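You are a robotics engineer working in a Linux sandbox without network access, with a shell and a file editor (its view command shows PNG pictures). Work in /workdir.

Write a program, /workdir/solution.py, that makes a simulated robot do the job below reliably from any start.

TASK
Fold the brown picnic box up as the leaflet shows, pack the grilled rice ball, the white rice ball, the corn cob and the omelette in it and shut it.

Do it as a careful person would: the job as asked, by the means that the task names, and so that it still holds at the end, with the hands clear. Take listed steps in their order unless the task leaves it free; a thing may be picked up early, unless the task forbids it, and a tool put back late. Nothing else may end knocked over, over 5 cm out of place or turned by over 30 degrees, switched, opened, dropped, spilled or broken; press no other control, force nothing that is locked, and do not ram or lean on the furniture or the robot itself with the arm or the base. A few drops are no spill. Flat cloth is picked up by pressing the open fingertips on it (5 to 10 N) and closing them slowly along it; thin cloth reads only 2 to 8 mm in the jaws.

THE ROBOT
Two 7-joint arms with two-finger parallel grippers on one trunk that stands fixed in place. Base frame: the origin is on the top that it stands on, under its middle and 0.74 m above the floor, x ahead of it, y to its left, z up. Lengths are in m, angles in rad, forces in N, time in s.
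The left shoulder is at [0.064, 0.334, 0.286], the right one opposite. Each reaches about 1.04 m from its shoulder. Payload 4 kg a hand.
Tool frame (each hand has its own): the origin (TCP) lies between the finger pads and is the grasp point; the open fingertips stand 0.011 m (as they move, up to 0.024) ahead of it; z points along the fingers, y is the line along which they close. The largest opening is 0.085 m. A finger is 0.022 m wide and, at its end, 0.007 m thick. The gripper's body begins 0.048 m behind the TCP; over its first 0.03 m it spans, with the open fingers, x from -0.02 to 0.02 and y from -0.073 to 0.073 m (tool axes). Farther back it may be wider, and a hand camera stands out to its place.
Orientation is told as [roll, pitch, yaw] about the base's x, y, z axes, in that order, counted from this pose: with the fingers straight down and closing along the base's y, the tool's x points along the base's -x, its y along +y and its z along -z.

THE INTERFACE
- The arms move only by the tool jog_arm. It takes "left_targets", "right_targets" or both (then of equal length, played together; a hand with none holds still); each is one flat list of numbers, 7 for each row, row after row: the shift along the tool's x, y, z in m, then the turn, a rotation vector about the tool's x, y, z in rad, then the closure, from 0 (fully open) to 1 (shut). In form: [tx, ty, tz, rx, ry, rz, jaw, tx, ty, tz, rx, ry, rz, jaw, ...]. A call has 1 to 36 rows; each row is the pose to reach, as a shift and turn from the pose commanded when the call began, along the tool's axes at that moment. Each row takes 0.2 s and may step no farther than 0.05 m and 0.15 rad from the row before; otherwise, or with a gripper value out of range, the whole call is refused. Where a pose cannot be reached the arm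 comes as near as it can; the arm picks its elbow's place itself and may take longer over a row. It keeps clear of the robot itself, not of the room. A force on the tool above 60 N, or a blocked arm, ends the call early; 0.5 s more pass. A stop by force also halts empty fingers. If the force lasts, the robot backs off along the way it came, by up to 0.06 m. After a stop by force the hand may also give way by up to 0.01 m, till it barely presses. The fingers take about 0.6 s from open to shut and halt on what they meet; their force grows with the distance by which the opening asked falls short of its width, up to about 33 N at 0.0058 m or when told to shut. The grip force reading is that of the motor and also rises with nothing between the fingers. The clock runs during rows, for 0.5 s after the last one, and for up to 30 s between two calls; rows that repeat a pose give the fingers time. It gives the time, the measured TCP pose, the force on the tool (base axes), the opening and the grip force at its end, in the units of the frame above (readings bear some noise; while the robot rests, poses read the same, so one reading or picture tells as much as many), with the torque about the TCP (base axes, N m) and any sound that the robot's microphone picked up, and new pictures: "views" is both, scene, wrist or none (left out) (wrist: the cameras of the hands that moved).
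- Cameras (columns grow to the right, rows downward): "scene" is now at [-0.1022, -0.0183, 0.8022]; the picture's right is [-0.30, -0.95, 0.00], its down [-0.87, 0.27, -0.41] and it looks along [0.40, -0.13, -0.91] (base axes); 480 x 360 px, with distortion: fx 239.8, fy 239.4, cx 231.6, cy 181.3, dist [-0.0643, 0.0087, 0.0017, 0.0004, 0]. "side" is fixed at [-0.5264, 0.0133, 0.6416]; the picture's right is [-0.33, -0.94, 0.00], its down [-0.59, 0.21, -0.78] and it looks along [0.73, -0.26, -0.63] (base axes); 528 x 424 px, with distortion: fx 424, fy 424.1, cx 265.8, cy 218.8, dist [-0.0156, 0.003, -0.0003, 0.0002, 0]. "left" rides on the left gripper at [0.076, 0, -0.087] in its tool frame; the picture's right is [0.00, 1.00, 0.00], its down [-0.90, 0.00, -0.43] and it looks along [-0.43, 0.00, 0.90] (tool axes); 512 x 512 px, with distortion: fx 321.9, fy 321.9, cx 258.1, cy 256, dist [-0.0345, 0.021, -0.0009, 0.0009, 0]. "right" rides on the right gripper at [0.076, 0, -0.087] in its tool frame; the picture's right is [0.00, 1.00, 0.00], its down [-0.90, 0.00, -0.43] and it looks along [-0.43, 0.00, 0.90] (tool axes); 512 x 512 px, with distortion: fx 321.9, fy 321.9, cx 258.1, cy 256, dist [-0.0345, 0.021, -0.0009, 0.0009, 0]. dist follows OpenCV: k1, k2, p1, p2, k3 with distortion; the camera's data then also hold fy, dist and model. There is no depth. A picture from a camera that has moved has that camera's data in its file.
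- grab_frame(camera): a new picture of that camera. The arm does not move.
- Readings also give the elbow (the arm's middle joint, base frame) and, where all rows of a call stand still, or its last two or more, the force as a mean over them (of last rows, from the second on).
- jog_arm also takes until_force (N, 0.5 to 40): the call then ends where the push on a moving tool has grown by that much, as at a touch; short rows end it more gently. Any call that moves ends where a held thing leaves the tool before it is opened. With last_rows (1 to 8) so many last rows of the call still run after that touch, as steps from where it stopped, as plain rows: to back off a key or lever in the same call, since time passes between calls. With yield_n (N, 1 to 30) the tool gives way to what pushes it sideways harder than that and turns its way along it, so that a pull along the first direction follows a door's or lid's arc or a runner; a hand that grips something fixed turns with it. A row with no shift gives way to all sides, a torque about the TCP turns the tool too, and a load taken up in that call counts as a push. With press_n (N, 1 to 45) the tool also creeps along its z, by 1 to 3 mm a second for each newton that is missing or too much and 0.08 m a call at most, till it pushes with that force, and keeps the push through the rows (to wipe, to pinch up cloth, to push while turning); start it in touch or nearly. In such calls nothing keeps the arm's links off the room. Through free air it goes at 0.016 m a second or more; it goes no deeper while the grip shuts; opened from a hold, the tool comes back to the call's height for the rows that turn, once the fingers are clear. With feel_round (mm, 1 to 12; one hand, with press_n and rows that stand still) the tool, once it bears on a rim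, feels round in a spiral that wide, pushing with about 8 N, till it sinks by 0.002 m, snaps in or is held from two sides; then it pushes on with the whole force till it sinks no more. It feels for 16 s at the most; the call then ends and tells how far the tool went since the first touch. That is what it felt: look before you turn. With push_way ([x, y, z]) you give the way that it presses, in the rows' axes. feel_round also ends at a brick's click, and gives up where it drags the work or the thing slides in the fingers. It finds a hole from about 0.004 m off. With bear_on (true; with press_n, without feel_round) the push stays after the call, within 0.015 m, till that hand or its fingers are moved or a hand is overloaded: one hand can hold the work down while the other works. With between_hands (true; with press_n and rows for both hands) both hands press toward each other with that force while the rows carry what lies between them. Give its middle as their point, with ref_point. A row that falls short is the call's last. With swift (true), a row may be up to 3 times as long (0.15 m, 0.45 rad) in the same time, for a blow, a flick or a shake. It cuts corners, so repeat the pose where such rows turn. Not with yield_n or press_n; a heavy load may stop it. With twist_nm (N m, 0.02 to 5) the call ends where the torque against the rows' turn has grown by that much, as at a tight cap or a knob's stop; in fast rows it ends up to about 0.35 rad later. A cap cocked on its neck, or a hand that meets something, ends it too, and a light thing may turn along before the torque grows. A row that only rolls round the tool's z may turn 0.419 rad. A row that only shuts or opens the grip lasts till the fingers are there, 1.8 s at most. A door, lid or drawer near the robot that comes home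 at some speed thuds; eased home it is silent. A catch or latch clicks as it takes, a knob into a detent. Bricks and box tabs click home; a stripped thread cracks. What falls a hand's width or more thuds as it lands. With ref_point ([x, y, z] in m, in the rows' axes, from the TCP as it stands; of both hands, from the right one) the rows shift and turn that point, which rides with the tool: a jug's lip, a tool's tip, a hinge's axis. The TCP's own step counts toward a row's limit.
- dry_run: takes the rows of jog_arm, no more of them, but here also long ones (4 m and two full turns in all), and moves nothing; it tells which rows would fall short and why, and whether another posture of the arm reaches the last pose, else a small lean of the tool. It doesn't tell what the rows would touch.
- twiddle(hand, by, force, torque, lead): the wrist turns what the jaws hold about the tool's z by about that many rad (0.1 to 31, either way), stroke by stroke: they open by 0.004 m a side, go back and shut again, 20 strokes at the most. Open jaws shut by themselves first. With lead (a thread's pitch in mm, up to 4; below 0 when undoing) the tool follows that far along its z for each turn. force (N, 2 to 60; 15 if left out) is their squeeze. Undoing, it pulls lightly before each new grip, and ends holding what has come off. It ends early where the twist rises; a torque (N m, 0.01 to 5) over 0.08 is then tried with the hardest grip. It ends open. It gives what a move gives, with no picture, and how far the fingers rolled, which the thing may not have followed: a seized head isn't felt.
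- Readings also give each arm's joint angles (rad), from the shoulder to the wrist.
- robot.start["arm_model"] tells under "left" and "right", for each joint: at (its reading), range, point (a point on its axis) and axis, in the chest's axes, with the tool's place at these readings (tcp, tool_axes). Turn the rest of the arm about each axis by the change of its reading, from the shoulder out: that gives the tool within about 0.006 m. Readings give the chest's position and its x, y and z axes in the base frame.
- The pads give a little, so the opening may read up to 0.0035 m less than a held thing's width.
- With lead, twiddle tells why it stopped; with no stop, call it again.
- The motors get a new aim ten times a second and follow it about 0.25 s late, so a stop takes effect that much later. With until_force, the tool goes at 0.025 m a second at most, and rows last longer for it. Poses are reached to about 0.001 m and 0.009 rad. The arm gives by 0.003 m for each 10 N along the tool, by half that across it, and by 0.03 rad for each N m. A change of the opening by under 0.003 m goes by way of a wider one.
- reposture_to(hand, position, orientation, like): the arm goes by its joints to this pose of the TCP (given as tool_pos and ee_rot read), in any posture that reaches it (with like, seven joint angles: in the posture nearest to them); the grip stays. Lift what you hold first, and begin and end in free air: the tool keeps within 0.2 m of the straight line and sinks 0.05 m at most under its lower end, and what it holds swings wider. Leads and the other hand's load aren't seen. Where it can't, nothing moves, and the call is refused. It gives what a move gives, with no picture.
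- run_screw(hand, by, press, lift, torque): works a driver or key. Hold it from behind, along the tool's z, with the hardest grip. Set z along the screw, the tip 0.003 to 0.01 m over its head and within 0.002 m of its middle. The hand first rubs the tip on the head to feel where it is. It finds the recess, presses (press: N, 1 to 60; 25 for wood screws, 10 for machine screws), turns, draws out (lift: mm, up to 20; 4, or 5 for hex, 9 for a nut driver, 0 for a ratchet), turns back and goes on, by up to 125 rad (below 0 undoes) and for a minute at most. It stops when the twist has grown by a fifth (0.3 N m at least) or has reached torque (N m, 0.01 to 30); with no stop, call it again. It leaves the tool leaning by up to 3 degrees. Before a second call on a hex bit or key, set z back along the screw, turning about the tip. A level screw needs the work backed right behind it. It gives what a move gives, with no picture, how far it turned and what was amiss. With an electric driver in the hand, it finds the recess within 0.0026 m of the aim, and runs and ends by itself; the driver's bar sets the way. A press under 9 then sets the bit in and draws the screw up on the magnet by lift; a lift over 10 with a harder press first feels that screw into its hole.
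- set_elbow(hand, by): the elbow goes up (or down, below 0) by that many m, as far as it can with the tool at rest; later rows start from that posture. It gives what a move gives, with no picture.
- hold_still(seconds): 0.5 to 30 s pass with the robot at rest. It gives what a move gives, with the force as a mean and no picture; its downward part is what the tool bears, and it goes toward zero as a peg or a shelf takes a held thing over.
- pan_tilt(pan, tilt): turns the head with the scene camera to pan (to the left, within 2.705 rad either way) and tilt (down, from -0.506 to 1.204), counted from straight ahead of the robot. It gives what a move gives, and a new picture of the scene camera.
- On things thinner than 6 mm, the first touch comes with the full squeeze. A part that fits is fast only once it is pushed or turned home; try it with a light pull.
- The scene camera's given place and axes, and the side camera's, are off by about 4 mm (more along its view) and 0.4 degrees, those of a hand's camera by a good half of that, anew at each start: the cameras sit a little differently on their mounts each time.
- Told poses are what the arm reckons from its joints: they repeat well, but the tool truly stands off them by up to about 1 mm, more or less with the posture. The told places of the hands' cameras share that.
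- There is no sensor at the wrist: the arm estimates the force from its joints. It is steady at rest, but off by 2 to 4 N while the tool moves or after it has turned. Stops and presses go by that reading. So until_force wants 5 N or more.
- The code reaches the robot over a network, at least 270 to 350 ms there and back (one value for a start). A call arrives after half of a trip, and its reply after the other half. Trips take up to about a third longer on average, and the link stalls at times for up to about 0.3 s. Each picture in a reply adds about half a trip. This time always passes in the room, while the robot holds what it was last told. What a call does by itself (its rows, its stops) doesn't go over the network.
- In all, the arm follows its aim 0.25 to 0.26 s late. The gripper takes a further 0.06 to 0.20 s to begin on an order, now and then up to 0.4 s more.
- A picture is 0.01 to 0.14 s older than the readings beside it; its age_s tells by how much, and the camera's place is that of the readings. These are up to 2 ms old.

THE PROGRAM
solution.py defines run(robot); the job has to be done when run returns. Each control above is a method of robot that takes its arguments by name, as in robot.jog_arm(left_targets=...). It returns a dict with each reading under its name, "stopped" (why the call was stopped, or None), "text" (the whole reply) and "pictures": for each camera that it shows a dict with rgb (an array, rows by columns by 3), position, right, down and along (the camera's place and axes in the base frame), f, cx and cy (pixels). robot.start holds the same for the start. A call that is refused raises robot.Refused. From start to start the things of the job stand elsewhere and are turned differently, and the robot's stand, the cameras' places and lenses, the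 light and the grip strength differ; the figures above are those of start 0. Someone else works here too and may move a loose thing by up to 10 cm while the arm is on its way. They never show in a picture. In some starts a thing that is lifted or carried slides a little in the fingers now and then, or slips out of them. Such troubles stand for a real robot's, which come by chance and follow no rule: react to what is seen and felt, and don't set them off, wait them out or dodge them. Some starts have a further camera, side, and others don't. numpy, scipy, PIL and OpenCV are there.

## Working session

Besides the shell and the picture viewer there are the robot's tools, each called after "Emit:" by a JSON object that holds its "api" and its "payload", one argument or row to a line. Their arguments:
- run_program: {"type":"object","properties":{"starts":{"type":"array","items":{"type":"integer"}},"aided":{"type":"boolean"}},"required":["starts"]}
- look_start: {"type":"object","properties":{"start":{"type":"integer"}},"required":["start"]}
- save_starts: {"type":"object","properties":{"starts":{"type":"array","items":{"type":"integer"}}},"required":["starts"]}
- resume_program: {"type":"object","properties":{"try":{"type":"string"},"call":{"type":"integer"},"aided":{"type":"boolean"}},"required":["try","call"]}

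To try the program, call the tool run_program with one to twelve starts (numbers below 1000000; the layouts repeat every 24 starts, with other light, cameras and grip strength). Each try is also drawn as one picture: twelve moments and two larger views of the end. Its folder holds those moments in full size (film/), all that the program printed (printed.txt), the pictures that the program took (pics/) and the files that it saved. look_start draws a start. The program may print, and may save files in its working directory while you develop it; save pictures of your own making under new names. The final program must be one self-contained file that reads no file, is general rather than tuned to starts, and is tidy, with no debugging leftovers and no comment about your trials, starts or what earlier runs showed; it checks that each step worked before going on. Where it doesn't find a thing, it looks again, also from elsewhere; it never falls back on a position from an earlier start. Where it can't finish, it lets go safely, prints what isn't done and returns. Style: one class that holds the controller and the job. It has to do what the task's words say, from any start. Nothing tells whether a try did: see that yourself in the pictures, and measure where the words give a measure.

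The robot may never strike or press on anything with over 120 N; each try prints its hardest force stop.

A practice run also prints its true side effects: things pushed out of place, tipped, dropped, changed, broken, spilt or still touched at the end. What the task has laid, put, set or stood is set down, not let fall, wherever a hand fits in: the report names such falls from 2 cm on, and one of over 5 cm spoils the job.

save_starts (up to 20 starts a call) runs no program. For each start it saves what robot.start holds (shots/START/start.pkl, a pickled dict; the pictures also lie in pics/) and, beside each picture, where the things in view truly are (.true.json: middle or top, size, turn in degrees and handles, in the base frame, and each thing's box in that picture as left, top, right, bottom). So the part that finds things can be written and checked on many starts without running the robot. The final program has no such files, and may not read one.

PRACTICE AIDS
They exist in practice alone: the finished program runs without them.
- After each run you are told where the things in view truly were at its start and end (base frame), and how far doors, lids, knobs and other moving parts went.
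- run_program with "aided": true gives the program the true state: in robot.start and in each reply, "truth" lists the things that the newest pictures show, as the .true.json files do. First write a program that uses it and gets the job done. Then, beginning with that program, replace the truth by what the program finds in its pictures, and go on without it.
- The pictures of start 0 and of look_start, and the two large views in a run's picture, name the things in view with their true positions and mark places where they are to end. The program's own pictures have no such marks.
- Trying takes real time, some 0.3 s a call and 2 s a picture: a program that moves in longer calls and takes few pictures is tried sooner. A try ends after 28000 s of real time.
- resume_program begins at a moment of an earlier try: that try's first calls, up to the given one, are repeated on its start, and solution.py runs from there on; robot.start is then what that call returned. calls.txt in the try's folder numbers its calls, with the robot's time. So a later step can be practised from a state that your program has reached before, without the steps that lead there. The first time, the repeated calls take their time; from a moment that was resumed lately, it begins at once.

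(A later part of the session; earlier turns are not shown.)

```bash
cd /workdir && cat src/b_strokes.py
```

```text
def stroke(keys, penalty=0.0):
    """A stroke from (place of the middle of the fingertips, tool axes, opening, rows) for each pose."""
    return Stroke(np.array([pose(tip - axes[:, 2] * tip_reach(opening), axes) for tip, axes, opening, _ in keys]),
                  np.array([key[2] for key in keys], float), np.array([key[3] for key in keys]), penalty)


def attitude(out, spin, lean):
    """Fingers down and closing along out, spun about the vertical, then leant about out."""
    return turn(out, lean) @ turn(EZ, np.degrees(np.arctan2(out[1], out[0])) - 90 + spin) @ FINGERS_DOWN


def tip_extent(axes, direction):
    """How far the end of the shut fingers spreads from its middle in this direction."""
    return np.abs(direction @ axes[:, :2]) @ TIP_HALF


def on_face(radius, degrees):
    """Outward distance and height of a point on the outer face of a panel folded by so much."""
    c, s = np.cos(np.radians(degrees)), np.sin(np.radians(degrees))
    return np.array([radius * c + CARD / 2 * s, radius * s + CARD / 2 * (1 - c)])


def edge_lift(length):
    """The way (outward distance, height, rows) of a fingertip that raises a flat panel by its edge.

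    The finger presses on the edge and takes it half way up by friction, then takes it again lower down.
    """
    def along_arc(*keys):
        return [(*(on_face(length, degrees) - [press, drop]), rows) for degrees, press, drop, rows in keys]

    return ([(length + .008, HOVER, 1), (length + .008, .005, 1), (length + .006, -.002, 2)]
            + along_arc((0, .015, .002, 7), (0, .015, 0, 1), (20, .016, 0, 6), (45, .016, .002, 5))
            + [(length + .004, .025, 3), (length + .006, .003, 3)]
            + along_arc((20, .010, .014, 3), (45, .009, .014, 4), (70, .004, .015, 4)))


def crease_way(length):
    """The way of a fingertip that raises a flat panel and presses it right over, to spring back square."""
    radius = length - .012
    over = [(*on_face(radius, degrees), 3) for degrees in (95, 125, 150, 170)]
    return edge_lift(length) + over + [(*on_face(radius, 135), 3), (0, radius, 3), (.008, HOVER, 4)]


def side_way():
    """The way that creases a side wall, then eases it back so that its ears will swing clear of the floor."""
    return crease_way(.0514)[:-1] + [(.008, .062, 2), (-.038, .062, 2), (-.038, .038, 2), (-.018, .038, 3),
                                     (-.018, .038, 2), (-.03, .04, 2), (-.03, HOVER, 2)]


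def roll_way():
    """The way of a fingertip that raises the front wall by the inner wall and rolls that over the ears."""
    length = .1085
    way = [(length + .008, HOVER, 1), (length + .008, .005, 1), (length + .006, -.002, 2), (length - .01, -.002, 5)]
    way += [(*on_face(length - press, degrees), rows)
            for degrees, press, rows in ((0, .01, 1), (10, .011, 6), (25, .011, 5), (42, .01, 5))]
    way += [(length - .004, .055, 3), (length + .007, .035, 2), (length + .007, .003, 3)]
    way += [(*(on_face(length - press, degrees) - [0, .016]), 4)
            for degrees, press in ((10, .009), (30, .009), (52, .008), (72, .008))]
    way += [(*(on_face(.037, degrees) + [0, .052]), 4) for degrees in (110, 145)]
    return way + [(-.04, .056, 3), (-.044, .043, 3), (-.041, .033, 3), (-.025, .026, 4), (-.04, .055, 4), (-.03, .1, 5)]


def crease_strokes(name, way, places, rolls=(4, 16)):
    """Strokes that take the sharp, narrow side of the shut fingers along a way across a crease."""
    panel = PANELS[name]
    strokes = []
    for place, spin, lean, roll in itertools.product(places, (90, 270), LEANS, rolls):
        axes = turn(np.cross(panel.out, EZ), roll) @ attitude(panel.out, spin, lean)
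        origin = (panel.hinge * [1, 1, 0] + np.abs(np.cross(EZ, panel.out)) * place
                  + TIP_HALF[0] * axes[:, 0] * np.sign(axes[:, 0] @ panel.out) + EZ * TIP_HALF[1] * abs(axes[2, 1]))
        strokes.append(stroke([(origin + panel.out * u + EZ * z, axes, 0, rows) for u, z, rows in way],
                              (lean / 50) ** 2 + 4 * abs(place) + abs(roll) / 100))
    return strokes


def ear_strokes(name):
    """Strokes that sweep an ear round with one finger and pinch it flat onto its side wall."""
    ear, side = PANELS[name], PANELS[PANELS[name].parent]
    # Outward place of the sweeping finger's pad, place of its near edge past the crease, height, opening, roll, rows.
    # The finger pushes low down and far from the crease, or the wall would tip and the ear dig in.
    way = [(.060, .024, .1, 0, 0, 1), (.060, .024, .036, 0, 0, 3), (.030, .034, .036, 0, 6, 2),
           (.008, .045, .035, .008, 12, 2), (-.012, .042, .035, .024, 14, 2), (-.028, .024, .036, .042, 10, 2),
           (-.032, .000, .038, .046, 3, 3), (-.028, -.022, .038, .036, 0, 3), (-.018, -.033, .038, .023, 0, 3),
           (-.007, -.038, .038, EAR_PINCH, 0, 3), (-.007, -.038, .038, EAR_PINCH, 0, 3),
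           (-.030, -.030, .038, .030, 0, 4), (-.034, -.012, .038, .034, 0, 3), (-.034, .000, .046, .034, 0, 3),
           (-.034, .000, .06, .044, 0, 2), (-.034, .000, .1, .044, 0, 2)]
    strokes = []
    for spin, lean in itertools.product((0, 180), LEANS):
        half_width = TIP_HALF[0] * (1 + abs(np.sin(np.radians(lean)))) / np.cos(np.radians(lean))
        keys = []
        for a, b, z, opening, roll, rows in way:
            axes = turn(np.cross(EZ, side.out), roll) @ attitude(side.out, spin, lean)
            pad = side.hinge + side.out * a + EZ * z + ear.out * (abs(ear.hinge[1]) + b + half_width)
            across = axes[:, 1] * np.sign(axes[:, 1] @ side.out)
            keys.append((pad + across * opening / 2 + axes[:, 2] * .014, axes, opening, rows))
        strokes.append(stroke(keys, (lean / 45) ** 2))
    return strokes


def tuck_strokes():
    """Strokes that take the rolled front wall between the fingers, pinch it shut and press its tabs into their slots."""
    wall = PANELS["front"]
    # Outward place and height of the outer fingertip, opening, roll, rows.
    way = [(.056, .1, MAX_OPENING, 25, 1), (.056, .02, MAX_OPENING, 25, 3), (.02, .033, MAX_OPENING, 26, 3),
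           (0, .041, MAX_OPENING, 28, 3), (0, .042, .052, 28, 5), (.001, .02, .049, 25, 4), (.001, .012, .042, 22, 3),
           (.001, .01, .034, 12, 3), (.001, .007, .027, 0, 3), (-.0034, .007, 0, 0, 8), (.011, .007, .03, 0, 4),
           (.011, .072, .03, 0, 3), (-.006, .072, 0, 0, 4), (-.006, .054, 0, 0, 4), (-.006, HOVER, 0, 0, 3)]
    strokes = []
    for place, spin, lean in itertools.product((0, -.025, .025), (0, 180), LEANS):
        keys = []
        for u, z, opening, roll, rows in way:
            axes = turn(EX, roll) @ attitude(wall.out, spin, lean)
            tip = wall.hinge * [1, 1, 0] + EX * place + wall.out * u + EZ * (z + TIP_HALF[0] * abs(axes[2, 0]))
            keys.append((tip + turn(EX, roll)[:, 1] * opening / 2, axes, opening, rows))
        strokes.append(stroke(keys, (lean / 40) ** 2 + 6 * abs(place)))
    return strokes


def grip_strokes(walls, penalty=0.0):
    """Strokes that take hold of one of these upright walls from above."""
    strokes = []
    for name, place, spin, lean in itertools.product(walls, (0, -.045, .045), (0, 180), LEANS):
        wall = PANELS[name]
        axes = attitude(wall.out, spin, lean)
        middle = wall.hinge - wall.out * (.0034 if name == "front" else 0)
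        spot = middle + np.cross(EZ, wall.out) * place + EZ * .04 + axes[:, 2] * .014
        strokes.append(stroke([(spot + EZ * z, axes, opening, 3) for z, opening in ((.06, .04), (0, .04), (0, 0))],
                              penalty + (lean / 45) ** 2))
    return strokes


def carrying(grip, shifts):
    """A stroke that takes hold as the given one does, moves the box by the shifts and lets go again."""
    poses, openings, rows, penalty = grip
    return Stroke(np.concatenate([poses, np.array(shifts) @ poses[-1], shifts[-1] @ poses[::-1]]),
                  np.concatenate([openings, np.full(len(shifts), openings[-1]), openings[::-1]]),
                  np.concatenate([rows, np.full(len(shifts), 4), rows[::-1]]), penalty)


def leaning_attitudes(tilts, spins):
    """Tool axes with the fingers down or tilted all round, each with its tilt."""
    return [(turn(turn(EZ, bearing)[0], tilt) @ turn(EZ, spin) @ FINGERS_DOWN, tilt) for tilt in tilts
            for bearing in (range(0, 360, 30) if tilt else [0]) for spin in spins]


def press_strokes(spots):
    """Strokes that set the shut fingertips down on the card at one of the spots (x, y, penalty)."""
    return [stroke([(np.array([x, y, z + tip_extent(axes, EZ)]), axes, 0, 3) for z in (HOVER, CARD)],
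                   penalty + (tilt / 65) ** 2)
            for axes, tilt in leaning_attitudes((0, 18, 33, 48), range(0, 360, 45)) for x, y, penalty in spots]


def clear_of_card(strokes, states, but=(), gap=0.005):
    """The strokes that touch no raised panel but those named, in any of these states of the box."""
    names = [name for name in PANELS if name not in but]
    covers = hand_spheres(np.array([s.poses for s in strokes]), np.array([s.openings for s in strokes]))
    raised = [b for angles in states for b in panel_blocks(np.eye(4), angles, names) if b[0][2, 3] > 2 * CARD]
    return [s for s, room in zip(strokes, block_gap(covers, raised).min(1)) if room > gap]


def on_lid(back, lid, radius=LID):
    """Outward distance from the back crease and height of a point on the lid's outer face."""
    return WALL * np.array([np.cos(np.radians(back)), np.sin(np.radians(back))]) + on_face(radius, back + lid)


def raise_strokes():
    """Strokes that take the upright flap and draw the back wall up by it, with the lid kept taut."""
    # Angle of the back wall, stretch, lift and opening.
    way = ([(0, 0, .06, .05), (0, 0, 0, .05), (0, 0, 0, 0)] + [(back, .003, 0, 0) for back in (12, 25, 38, 52, 66, 79, 92)]
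           + [(74, 0, 0, 0), (56, 0, 0, 0), (56, 0, 0, .07), (56, 0, .06, .07)])
    strokes = []
    for place, spin, lean, first_roll in itertools.product((0, -.03, .03), (0, 180), LEANS, (0, 20)):
        keys = []
        for back, stretch, lift, opening in way:
            tilt = turn(EX, first_roll + (26 - first_roll) * back / 92)
            axes = tilt @ attitude(EY, spin, lean)
            crease = PANELS["back"].hinge + EX * place + turn(EX, back) @ EY * (WALL + LID + stretch)
            keys.append((crease + tilt @ EZ * .031 + axes[:, 2] * .014 + EZ * lift, axes, opening, 3))
        strokes.append(stroke(keys, (lean / 45) ** 2))
    return strokes


def shut_way(back, lid):
    """The way of a fingertip that lowers the lid from these angles, then goes round it and tucks the flap in."""
    way = [(*(on_lid(back, lid) + [.025, z]), 3) for z in (.05, -.012 if back + lid < 100 else .012)]
    way += [(*on_lid(*(at if sum(at[:2]) > back + lid else (back, lid, .148))), 4)
            for at in ((0, 0), (62, 4, .146), (77, 9, .14), (88, 18, .132), (92, 32, .128), (92, 46, .13),
                       (92, 58, .134), (91, 70, .14))]
    return way + [(-.14, .125, 3), (-.205, .125, 3), (-.205, .075, 4), (-.175, .075, 5), (-.177, .058, 5),
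                  (-.195, .061, 3), (-.2, .125, 3)]


def lid_strokes():
    """Strokes that take over the lowered lid with the shut fingertips and press it home."""
    way = [(90, 69, .045), (90, 69, 0), (94, 77, 0), (95, 85, -.004)]
    strokes = []
    for (axes, tilt), x in itertools.product(leaning_attitudes((18, 33, 48), range(0, 360, 45)), (0, -.04, .04)):
        if axes[1, 2] < 0.01:
            keys = [(np.array([x, *on_lid(back, lid, .06)]) + EY * PANELS["back"].hinge[1] + EZ * lift
                     - turn(EX, back + lid)[:, 2] * tip_extent(axes, turn(EX, back + lid)[:, 2]), axes, 0, 4)
                    for back, lid, lift in way]
            strokes.append(stroke(keys, (tilt / 65) ** 2 + 4 * abs(x)))
    return strokes


def swept(states):
    """The points of the card that are off the table in these states."""
    points = card_points(states)
    return points[points[:, 2] > 2 * CARD]


def recipe(name, angles):
    """How to fold this panel of a box that stands at these crease angles."""
    s = -1 if name.startswith("left") else 1
    along, touched = np.cross(EZ, PANELS[name].out), [name]
    if name == "lid":
        works = crease_strokes("back", shut_way(angles["back"], angles.get("lid", 0)), (0,), (0,))
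        states = [{**angles, "back": back, "lid": lid, "flap": 88} for back, lid in ((60, 0), (90, 0), (90, 45), (90, 90))]
        return Recipe(works, lid_strokes(), swept(states), states[-1], 0 * along, 9)
    if name == "back":
        holds = [grip for wall in SIDES + ("front",) for grip in wall_grips(wall, angles, 0 if wall == "front" else .7)]
        states = [{**angles, "back": back, "lid": 0, "flap": flap} for back, flap in ((18, 90), (60, 50), (90, 20), (35, 60))]
        holds = clear_of_card(holds, states[2:3], but=SIDES + EARS + FRONT)
        return Recipe(raise_strokes(), holds, swept(states), states[-1], 0 * along, 0)
    if name in SIDES:
        touched += [ear for ear in EARS if PANELS[ear].parent == name]
        works = crease_strokes(name, side_way(), (0, -.035, .035, -.065, .065))
        spots = [(s * x, y, 0) for x in (-.055, -.01) for y in (-.07, -.035, 0, .035, .07)]
        passing = [{name: 45}, {name: 100}, {name: 140}, {**dict.fromkeys(touched, -43), name: 84}]
    elif name in EARS:
        touched, along = [name, PANELS[name].parent], 0 * along
        works = ear_strokes(name)
        spots = [(s * x, y, 0) for x in (-.035, .01) for y in (-.17, -.115, -.04, .04, .115, .19)]
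        passing = [{name: 0}, {name: 45}, {name: 135}, dict.fromkeys(touched, 90)]
    elif name == "inner":
        touched = EARS[:2]
        works = crease_strokes("front", roll_way(), (0, -.018, .018, -.036, .036), (4,))
        spots = [(x, y, 0) for x in (-.036, -.018, 0, .018, .036) for y in (.04, .055, .07)]
        passing = [dict(zip(FRONT, state)) for state in ((30, 0, 0), (60, 0, 0), (100, 30, 30), (90, 70, 20), (48, 51, 40))]
    elif name == "front":
        touched, along = EARS[:2] + FRONT, 0 * along
        works = tuck_strokes()
        spots = [(x, y, 0) for x in (-.04, 0, .04) for y in (.06, .115, .16, .21)]
        passing = [dict(zip(FRONT, state)) for state in ((90, 51, 40), (90, 90, 90))]
    elif name == "flap":
        works = crease_strokes(name, crease_way(.0425), (0, -.02, .02))
        spots = [(x, y, 0) for x in (-.02, 0, .02) for y in (.15, .19, .225)]
        passing = [{name: 45}, {name: 170}, {name: 103}]
    else:
        works = crease_strokes(name, crease_way(.043), (0, -.028, .028))
        spots = [(s * x, y, 0) for x in (-.06, -.035, -.01) for y in (.18, .205, .233, .261)]
        passing = [{name: 45}, {name: 170}, {name: 103}]
    states = [{**angles, **state} for state in passing]
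    return Recipe(clear_of_card(works, [angles], touched), clear_of_card(press_strokes(spots), [angles] + states),
                  np.concatenate([swept(states), LID_FEET if PANELS[name].parent == "lid" else FLOOR_FEET]),
                  states[-1], along, 0)


def wall_grips(wall, angles, penalty=0.0):
    """The grips on a wall that keep clear of the rest of the box."""
    parts = FRONT + EARS[:2] if wall == "front" else (wall,)
    return clear_of_card(grip_strokes([wall], penalty), [angles], parts)


def food_grips(food, lean):
    """Strokes in a food's frame that close on it where it is narrowest, so that it will not turn in the jaws."""
    ways = np.arange(0, 360, 3)
    spread = food.outline @ [np.cos(np.radians(ways)), np.sin(np.radians(ways))]
    widths = np.ptp(spread, axis=0)
    steady = widths < np.minimum(ndimage.minimum_filter1d(widths, 17, mode="wrap") + .0012, widths.min() + .006)
    taken = []
    for i in np.argsort(widths):
        if steady[i] and all(abs(wrapped(ways[i] - ways[k])) > 28 for k in taken):
            taken.append(i)
    strokes = []
    for i in taken:
        way = turn(EZ, ways[i])[:, 0]
        axes, wide = attitude(way, 0, lean), min(widths[i] + .022, MAX_OPENING)
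        spot = (way * (spread[:, i].max() - widths[i] / 2) + axes[:, 2] * [.009, .009, 0]
                + EZ * max(.008, .004 + tip_extent(axes, EZ)))
        strokes.append(stroke([(spot + EZ * .09, axes, wide, 1), (spot, axes, wide, 5),
                               (spot, axes, widths[i] - FOOD_SQUEEZE, 4)], (lean / 40) ** 2))
    return strokes


def packing(grip, start, goal, bulge):
    """A stroke that takes a food with this grip from its start to the goal, on a way that bulges sideways."""
    first, leg = place_of(start), place_of(goal) - place_of(start)
    leg[2] = wrapped(leg[2])
    aside = np.cross(EZ, leg * [1, 1, 0]) * bulge
    lift = pose(EZ * (CARRY_HEIGHT - .008))
    carried = [lift @ flat_pose(*(first + share * leg + np.sin(np.pi * share) * aside)) for share in np.linspace(0, 1, 8)]
    held, loose = grip.openings[-1], grip.openings[-1] + FOOD_SQUEEZE + .009
    frames = np.array(carried + [goal, goal, pose(EZ * .09) @ goal])
    return Stroke(np.concatenate([start @ grip.poses, frames @ grip.poses[-1]]),
                  np.concatenate([grip.openings, [held] * 9, [loose] * 2]),
                  np.concatenate([grip.rows, [5] + [2] * 7 + [4, 3, 4]]),
                  grip.penalty + abs(bulge) + abs(leg[2]) / 500)
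```

```bash
cd /workdir && cat src/c_ctrl.py
```

```text
class PicnicPacker:
    def __init__(self, robot):
        self.robot = robot
        self.reading = robot.start
        self.arms = {hand: self.upright_arm(robot.start["arm_model"][hand]) for hand in HANDS}
        self.aim = {hand: self.tool(hand) for hand in HANDS}
        self.opening = {hand: min(self.reading[hand + "_gripper_width"], MAX_OPENING) for hand in HANDS}
        self.mounts = {hand: np.linalg.inv(self.tool(hand)) @ camera_frame(robot.start["pictures"][hand]) for hand in HANDS}
        self.head = camera_frame(robot.start["pictures"]["scene"])
        self.eyes = []
        self.random = np.random.default_rng(0)
        self.table = self.leaflet = self.board = self.box = self.chart = None
        self.angles = {}
        self.foods, self.packed = {}, {}
        self.pending = [name for stage in STAGES for name in stage]
        self.holder = self.tried = None
        self.errors, self.trust = 0 * CAMERA_DOUBT, np.diag(CAMERA_DOUBT.ravel() ** -2)

    # ---------------------------------------------------------------- kinematics

    def upright_arm(self, model):
        """The arm's joint points, axis signs and tool pose with all joints at zero."""
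        frame, points, signs = pose(self.reading["chest position"]), [], []
        for point, axis, angle in zip(model["point"], unit(np.array(model["axis"])), model["at"]):
            points.append(placed(frame, point))
            signs.append(np.sign((frame[:3, :3] @ axis).sum()))
            axes = turn(axis, -np.degrees(angle))
            frame = frame @ pose(point - axes @ point, axes)
        tool = frame @ pose(model["tcp"], np.array(model["tool_axes"]).T)
        return {"points": np.array(points + [tool[:3, 3]]), "signs": np.array(signs),
                "axes": np.round(tool[:3, :3]), "range": np.array(model["range"])}

    def forward(self, hand, joints):
        """Tool poses, joint points and joint axes for a batch of joint angles."""
        arm, count = self.arms[hand], len(joints)
        x, y, z = (np.tile(axis, (count, 1)) for axis in np.eye(3))
        at = np.tile(arm["points"][0], (count, 1))
        cos, sin = np.cos(joints), np.sin(joints) * arm["signs"]
        points, axes = [], []
        for i, link in enumerate(np.diff(arm["points"], axis=0)):
            c, s = cos[:, i, None], sin[:, i, None]
            points.append(at)
            axes.append((y if i % 2 else z) * arm["signs"][i])
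            if i % 2:
                z, x = c * z + s * x, c * x - s * z
            else:
                x, y = c * x + s * y, c * y - s * x
            at = at + link[0] * x + link[1] * y + link[2] * z
        tools = np.tile(np.eye(4), (count, 1, 1))
        tools[:, :3, :3], tools[:, :3, 3] = np.stack([x, y, z], -1) @ arm["axes"], at
        return tools, np.stack(points, 1), np.stack(axes, 1)

    def postures(self, hand, tools):
        """Rough joint angles for the tool poses at several elbow places, and the pose that each is for."""
        arm = self.arms[hand]
        heights = arm["points"][:, 2]
        upper, fore, wrist = np.diff(heights[[1, 3, 5, 7]])
        shoulder = np.append(arm["points"][0, :2], heights[1])
        spans = tools[:, :3, 3] - wrist * tools[:, :3, 2] - shoulder
        lengths = np.linalg.norm(spans, axis=1)
        near = np.flatnonzero((lengths > 0.24) & (lengths < upper + fore - 0.002))
        which, swivel, branch = (grid.ravel() for grid in np.meshgrid(near, [0.05, -.4, .4, -.8, .8], [1, -1]))
        line, length = unit(spans[which]), lengths[which, None]
        up = unit(EZ - line * line[:, 2:])
        along = (upper ** 2 - fore ** 2 + length ** 2) / (2 * length)
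        elbow = line * along + np.sqrt(upper ** 2 - along ** 2) * (
            up * np.cos(swivel)[:, None] + np.cross(line, up) * np.sin(swivel)[:, None])
        joints = np.zeros((len(which), 7))
        if len(which):
            joints[:, 0] = np.arctan2(branch * elbow[:, 1], branch * elbow[:, 0])
            joints[:, 1] = branch * np.arccos(elbow[:, 2] / upper)
            so_far = Rotation.from_euler("ZY", joints[:, :2])
            forearm = so_far.inv().apply(unit(spans[which] - elbow))
            joints[:, 2], joints[:, 3] = np.arctan2(forearm[:, 1], forearm[:, 0]), np.arccos(forearm[:, 2])
            so_far = so_far * Rotation.from_euler("ZY", joints[:, 2:4])
            rest = so_far.inv().as_matrix() @ tools[which, :3, :3] @ arm["axes"].T
            joints[:, 4] = np.arctan2(rest[:, 1, 2], rest[:, 0, 2])
            joints[:, 5] = np.arccos(np.clip(rest[:, 2, 2], -1, 1))
            joints[:, 6] = np.arctan2(rest[:, 2, 1], -rest[:, 2, 0])
        natural = np.abs(joints[:, 2]) < 1.9
        return (joints * arm["signs"])[natural], which[natural]

    def tracked(self, hand, joints, tools):
        """Where the joints end when the tool is jogged to the poses, and whether it gets there freely."""
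        for share in (0.5, 1, 1, 1):
            now, points, axes = self.forward(hand, joints)
            twist = np.cross(now[:, :3, :3], tools[:, :3, :3], axis=1).sum(2) / 2
            miss = np.concatenate([tools[:, :3, 3] - now[:, :3, 3], twist], 1)
            columns = np.concatenate([np.cross(axes, now[:, None, :3, 3] - points), axes], 2)
            square = np.swapaxes(columns, 1, 2) @ columns + 1e-5 * np.eye(6)
            joints = joints + share * (columns @ np.linalg.solve(square, miss[..., None]))[..., 0]
        return joints, (np.linalg.norm(miss, axis=1) < 0.004) & (self.joint_room(hand, joints) > 0)

    def joint_room(self, hand, joints):
        low, high = self.arms[hand]["range"].T
        return np.minimum(joints - low - [.06, .06, .06, .25, .06, .06, .06], high - 0.04 - joints).min(-1)

    # ---------------------------------------------------------------- obstacles

    def spheres(self, hand, joints, openings):
        tools, points, _ = self.forward(hand, joints)
        return np.concatenate([hand_spheres(tools, openings), link_spheres(points)], 1)

    def present_spheres(self, hand):
        return self.spheres(hand, self.joints(hand)[None], self.opening[hand])[0]

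    def column(self, hand):
        """Spheres that cover the fixed foot of an arm, up to its shoulder."""
        x, y, _ = self.arms[hand]["points"][0]
        return np.array([[x, y, z, r] for z, r in ((.02, .052), (.06, .052), (.1, .05), (.14, .05), (.18, .052),
                                                   (.23, .06), (.285, .068))])

    def columns(self):
        return np.concatenate([self.column(hand) for hand in HANDS])

    def loose_things(self, with_board=True):
        """Blocks for the leaflet, and for the board and the foods that are not yet packed."""
        blocks = []
        if self.leaflet is not None:
            sheet = self.leaflet @ pose(axes=turn(EX, LEAFLET_SLOPE))
            blocks += [block(sheet, (-.212, 0, -.01), (.212, .3, .002)),
                       block(self.leaflet, (-.212, .09, 0), (.212, .2, .17)),
                       block(self.leaflet, (-.212, 0, 0), (.212, .2, .001))]
        if with_board and self.board is not None:
            blocks += [block(self.board, (-.05, -.16, 0), (.05, .16, .012))] + [*map(food_block, self.foods.values())]
        return blocks

    def surroundings(self, with_board=True):
        """Blocks for the table top, the camera post, the furniture round the table and what stands on it."""
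        blocks = [block(np.eye(4), (-2, -2, -1), (2, 2, 0))] + post_blocks()
        if self.table is not None:
            blocks += [block(self.table, (-2, -2, -1), (2, -.85, 2)), block(self.table, (.35, -2, -1), (2, 2, .37)),
                       block(self.table, (-.02, -.9, -1), (.35, -.66, .4))]
        return blocks + self.loose_things(with_board)

    def chart_table(self):
        """Chart the room that there is at each spot of the table: to the edge, for flat card and for raised card."""
        cells = np.stack(np.meshgrid(CHART, CHART, 0, 0, indexing="ij"), -1)[:, :, 0]
        edge = (TABLE_HALF - np.abs(cells[:, :, 0, :2])).min(-1)
        cells[..., :3] = placed(self.table, cells[..., :3])
        flat = block_gap(cells, self.loose_things())
        cells[..., 2] = 0.04
        raised = np.min([flat, block_gap(cells, post_blocks()), sphere_gap(cells, self.columns())], axis=0)
        self.chart = np.array([edge, flat, raised], np.float32)

    def box_room(self, spots, yaw, points):
        """Room round these points of the card with the box at each of the spots (x, y), turned by the yaw.

        Points below the card are those that the table has to bear.
        """
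        layer = np.digitize(points[:, 2], [-CARD, 2 * CARD])
        origins = ((spots - self.table[:2, 3]) @ self.table[:2, :2]).astype(np.float32)
        offsets = (points @ turn(EZ, yaw - yaw_of(self.table)).T).astype(np.float32)
        row, column = (np.clip((origins[..., k, None] + offsets[:, k] - CHART[0]) / (CHART[1] - CHART[0]) + 0.5,
                               0, len(CHART) - 1).astype(int) for k in (0, 1))
        return self.chart[layer, row, column].min(-1)

    def hand_gap(self, spheres, blocks):
        """Room round the hand; its pads may touch the table, which is the first block."""
        above = (spheres[..., PADS:, 2] - spheres[..., PADS:, 3]).min(-1) + 0.015
        return np.minimum(np.minimum(block_gap(spheres, blocks[1:]), sphere_gap(spheres, self.columns())), above)

    def link_gap(self, hand, links, blocks):
        return np.minimum(block_gap(links, blocks), sphere_gap(links, self.column(OTHER[hand])))

    # ---------------------------------------------------------------- planning

    def moves(self, strokes, frame, hands=HANDS, with_board=True):
        """All ways to play one of these strokes (of equal length, given in the frame), best first."""
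        if not strokes:
            return []
        blocks = self.surroundings(with_board)
        tools = frame @ np.array([stroke.poses for stroke in strokes])
        covers = hand_spheres(tools, np.array([stroke.openings for stroke in strokes]))
        room = self.hand_gap(covers, blocks).min(1)
        clear = np.flatnonzero(room > MARGIN)
        found = []
        for hand in hands:
            joints, which = self.postures(hand, tools[clear, 0])
            which = clear[which]
            gap, chain, links = room[which], np.zeros((len(which), 0, 7)), np.zeros((len(which), 0, 11, 4))
            for k in range(tools.shape[1]):
                if not len(which):
                    break
                joints, good = self.tracked(hand, joints, tools[which, k])
                now = link_spheres(self.forward(hand, joints)[1])
                gap = np.minimum(gap, self.link_gap(hand, now, blocks))
                good &= gap > MARGIN
                chain, links = np.append(chain, joints[:, None], 1)[good], np.append(links, now[:, None], 1)[good]
                joints, which, gap = joints[good], which[good], gap[good]
            if len(which):
                costs = (crowding(gap) + 2 * np.maximum(0.2 - self.joint_room(hand, chain).min(1), 0)
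                         + 0.15 * np.linalg.norm((chain[:, 0] - self.joints(hand)) * JOINT_LEVER, axis=1))
                whole = np.concatenate([covers[which], links], 2)
                found += [Move(hand, strokes[i]._replace(poses=tools[i]), chain[n], whole[n],
                               costs[n] + strokes[i].penalty) for n, i in enumerate(which)]
        return sorted(found, key=lambda move: move.cost)

    def pair(self, works, holds, along, joined):
        """The best plan from one hand's working moves and the other's holding moves, or None.

        The hands should be in line along the given direction. Where the holder joins in late, the forces
        are slight and the arms may come closer.
        """
        best, margin = None, ARM_MARGIN / 2 if joined else ARM_MARGIN
        holds = holds[:40] + holds[40::len(holds) // 200 + 1]
        resting = np.array([move.spheres[-1] for move in holds])
        spots = np.array([move.stroke.poses[-1][:3, 3] for move in holds])
        for work in works[:10] + works[10::len(works) // 25 + 1]:
            bound = best.cost if best else np.inf
            askew = np.abs((spots - work.stroke.poses[1][:3, 3]) @ along)
            costs = work.cost + np.array([move.cost for move in holds]) + (askew / 0.04) ** 2
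            alive = np.flatnonzero((costs < bound) & (askew < 0.045))
            gaps = np.full(len(alive), 1.0)
            for k in sorted(range(joined, len(work.spheres)), key=lambda k: (k % 4, -k)):
                gaps = np.minimum(gaps, sphere_gap(resting[alive], work.spheres[k]))
                keep = (gaps > margin) & (costs[alive] + crowding(gaps) < bound)
                alive, gaps = alive[keep], gaps[keep]
            totals = costs[alive] + crowding(gaps)
            for n in np.argsort(totals):
                if sphere_gap(holds[alive[n]].spheres, work.spheres[[joined, -1]]).min() > margin:
                    best = Plan(totals[n], work, holds[alive[n]])
                    break
        return best

    def route(self, hand, first, last, other):
        """Joint waypoints from first to last past all obstacles and the other arm's spheres, or None."""
        blocks = self.surroundings()
        if self.box is not None:
            blocks += panel_blocks(self.box, self.angles)
        low, high = self.arms[hand]["range"].T

        def gaps(joints):
            spheres = self.spheres(hand, joints, self.opening[hand])
            fist, links = spheres[:, :-11], spheres[:, -11:]
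            folded = np.linalg.norm(fist[:, :, None, :3] - links[:, None, :4, :3], axis=-1) - fist[:, :, None, 3]
            return np.min([self.hand_gap(fist, blocks), self.link_gap(hand, links, blocks),
                           sphere_gap(spheres, other), folded.min((1, 2)) - 0.055,
                           fist[..., 2].min(1) - 0.04], axis=0)

        def span(a, b):
            return np.linalg.norm((a - b) * JOINT_LEVER, axis=-1)

        ends = gaps(np.array([first, last])) - 0.004

        def free(a, b):
            line = np.linspace(a, b, int(span(a, b) / 0.015) + 2)
            need = np.minimum(ends[0] + 0.05 * span(line, first), ends[1] + 0.05 * span(line, last))
            return bool(np.all(gaps(line) > np.minimum(need, 0.03)))

        if ends[1] < 0:
            return None
        if free(first, last):
            return [first, last]
        trees = [[[first]], [[last]]]
        for attempt in range(1200):
            grown, facing = trees[attempt % 2], trees[1 - attempt % 2]
            target = first + self.random.random() * (last - first)
            target = np.clip(target + self.random.normal(size=7) * min(0.25 + attempt / 300, 1.5), low + .1, high - .1)
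            chain = min(grown, key=lambda chain: span(chain[-1], target))
            target = chain[-1] + (target - chain[-1]) * min(1, 0.25 / span(chain[-1], target))
            if not free(chain[-1], target):
                continue
            grown.append(chain + [target])
            meeting = min(facing, key=lambda chain: span(chain[-1], target))
            if free(target, meeting[-1]):
                way = (grown[-1] + meeting[::-1])[::-1 if attempt % 2 else 1]
                for _ in range(2):
                    way = [q for a, b in zip(way, way[1:]) for q in np.linspace(a, b, 3, endpoint=False)] + way[-1:]
                    short, i = way[:1], 0
                    while i < len(way) - 1:
                        i = next((k for k in range(len(way) - 1, i + 1, -1) if free(way[i], way[k])), i + 1)
                        short.append(way[i])
                    way = short[::-1]
                return way
        return None

    # ---------------------------------------------------------------- moving

    def tool(self, hand):
        axes = Rotation.from_euler("xyz", self.reading[hand + "_ee_rot"]).as_matrix() @ FINGERS_DOWN
        return pose(self.reading[hand + "_tool_pos"], axes)

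    def joints(self, hand):
        return np.array(self.reading[hand + "_joint angles"])

    def force(self, hand):
        return np.array(self.reading[hand + "_ft_force"])

    def jog(self, hand, poses, openings=None, rows=1, partner=None, **options):
        """Take the tool through the poses in straight lines, and the other through the partner poses.

        Returns why it stopped early, if it did.
        """
        openings = np.broadcast_to(self.opening[hand] if openings is None else openings, len(poses))
        ways = {hand: poses} if partner is None else {hand: poses, OTHER[hand]: partner}
        steps, before, width = [], self.aim, self.opening[hand]
        for k, (opening, least) in enumerate(zip(openings, np.broadcast_to(rows, len(poses)))):
            legs = {side: shift_and_turn(before[side], way[k]) for side, way in ways.items()}
            count = max(least, *(int(max(np.linalg.norm(leg[:3]) / 0.025, np.linalg.norm(leg[3:]) / 0.12)) + 1
                                 for leg in legs.values()))
            for share in np.arange(1, count + 1) / count:
                steps.append(({side: before[side] @ pose(leg[:3] * share, Rotation.from_rotvec(leg[3:] * share).as_matrix())
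                               for side, leg in legs.items()}, width + share * (opening - width)))
            before, width = steps[-1]
        for first in range(0, len(steps), 36):
            targets = {side + "_targets": [] for side in ways}
            for goals, self.opening[hand] in steps[first:first + 36]:
                for side, goal in goals.items():
                    targets[side + "_targets"] += [*shift_and_turn(self.aim[side], goal).tolist(),
                                                   float(np.clip(1 - self.opening[side] / MAX_OPENING, 0, 1))]
            self.reading = self.robot.jog_arm(**targets, **options)
            self.aim.update(goals)
            if self.reading["stopped"] or "out of reach" in self.reading["text"]:
                self.aim.update({side: self.tool(side) for side in (HANDS if self.reading["stopped"] else ways)})
                return self.reading["stopped"] or "out of reach"
        return None

    def set_opening(self, hand, opening):
        if abs(opening - self.opening[hand]) > 1e-4:
            self.opening[hand] = opening
            self.jog(hand, [self.aim[hand]])

    def follow(self, hand, way):
        """Drive the joints through the waypoints in short legs, and tell whether they kept to them."""
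        for a, b in zip(way, way[1:]):
            for joints in np.linspace(a, b, int(np.linalg.norm((b - a) * JOINT_LEVER) / 0.4) + 2)[1:]:
                goal = self.forward(hand, joints[None])[0][0]
                tilt = Rotation.from_matrix(goal[:3, :3] @ FINGERS_DOWN).as_euler("xyz")
                try:
                    self.reading = self.robot.reposture_to(hand=hand, position=goal[:3, 3].tolist(),
                                                           orientation=tilt.tolist(), like=joints.tolist())
                except self.robot.Refused as refusal:
                    raise Trouble(f"the {hand} arm would not move ({refusal})")
                self.aim[hand] = goal
                if self.reading["stopped"]:
                    self.aim = {side: self.tool(side) for side in HANDS}
                    raise Trouble(f"the {hand} arm did not arrive ({self.reading['stopped']})")
                if np.abs(self.joints(hand) - joints).max() > 0.2:
                    return False
        return True

    def rest_posture(self, hand, *others):
        """Joint angles that hold the hand high up, out of the view and clear of the other arm and these spheres."""
        others = np.concatenate([spheres.reshape(-1, 4) for spheres in (self.present_spheres(OTHER[hand]), *others)])
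        blocks = self.surroundings()
        sign = self.arms[hand]["signs"][0]
        choices = np.array([[sign * swing, lean, 0, 1.5, 0, 1.4, self.joints(hand)[6]]
                            for swing in np.linspace(-2.6, 2.6, 27) for lean in (-0.3, -0.1, 0.1)])
        spheres = self.spheres(hand, choices, MAX_OPENING)
        room = np.minimum(block_gap(spheres, blocks), sphere_gap(spheres, others))
        outward = sign * choices[:, 0] * np.sign(self.arms[hand]["points"][0, 1])
        return choices[np.argmax(30 * np.minimum(room, 0.07) - np.abs(outward - 0.7))]

    def travel(self, goals, attempts=4):
        """Bring each hand to its joint angles, setting one arm aside first where they block each other."""
        orders = [[(hand, goals[hand]) for hand in order] for order in itertools.permutations(goals)]
        orders += [[(OTHER[legs[0][0]], self.rest_posture(OTHER[legs[0][0]]))] + legs for legs in orders
                   if not self.holder]
        for legs in orders:
            at, ways = {hand: self.joints(hand) for hand in HANDS}, []
            for hand, goal in legs:
                other = self.spheres(OTHER[hand], at[OTHER[hand]][None], self.opening[OTHER[hand]])
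                way = self.route(hand, at[hand], goal, other)
                if way is None:
                    break
                ways.append((hand, way))
                at[hand] = goal
            else:
                if all(self.follow(hand, way) for hand, way in ways):
                    return None
                if attempts == 1:
                    raise Trouble("an arm will not take the planned posture")
                return self.travel(goals, attempts - 1)
        raise NoWay("there is no clear way for the arms")

    def reach(self, *moves):
        """Bring the hands to the starts of their moves; a hand without one keeps out of the way."""
        goals = {move.hand: move.joints[0] for move in moves}
        idle = OTHER[moves[0].hand]
        if idle not in goals and (sphere_gap(self.present_spheres(idle), moves[0].spheres) < 0.05
                                  or self.tool(idle)[2, 3] < 0.33):
            goals = {idle: self.rest_posture(idle, moves[0].spheres), **goals}
        for move in moves:
            self.set_opening(move.hand, min(move.stroke.openings[0], self.opening[move.hand]))
        self.travel(goals)
        for move in moves:
            self.set_opening(move.hand, move.stroke.openings[0])

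    def descend(self, hand, goal):
        """Lower the hand gently to a pose on the way to which it should touch nothing."""
        stopped = self.jog(hand, [goal], rows=3, until_force=TOUCH_FORCE)
        if stopped:
            raise Trouble(f"the {hand} hand met something ({stopped})")

    def play(self, move, first=1, last=None, shift=np.eye(4)):
        """Play a stretch of a move's stroke, shifted by as much as its object has since moved."""
        poses, openings, rows, _ = move.stroke
        stopped = self.jog(move.hand, shift @ poses[first:last], openings[first:last], rows[first:last])
        if stopped:
            raise Trouble(f"the {move.hand} hand was stopped ({stopped})")
```

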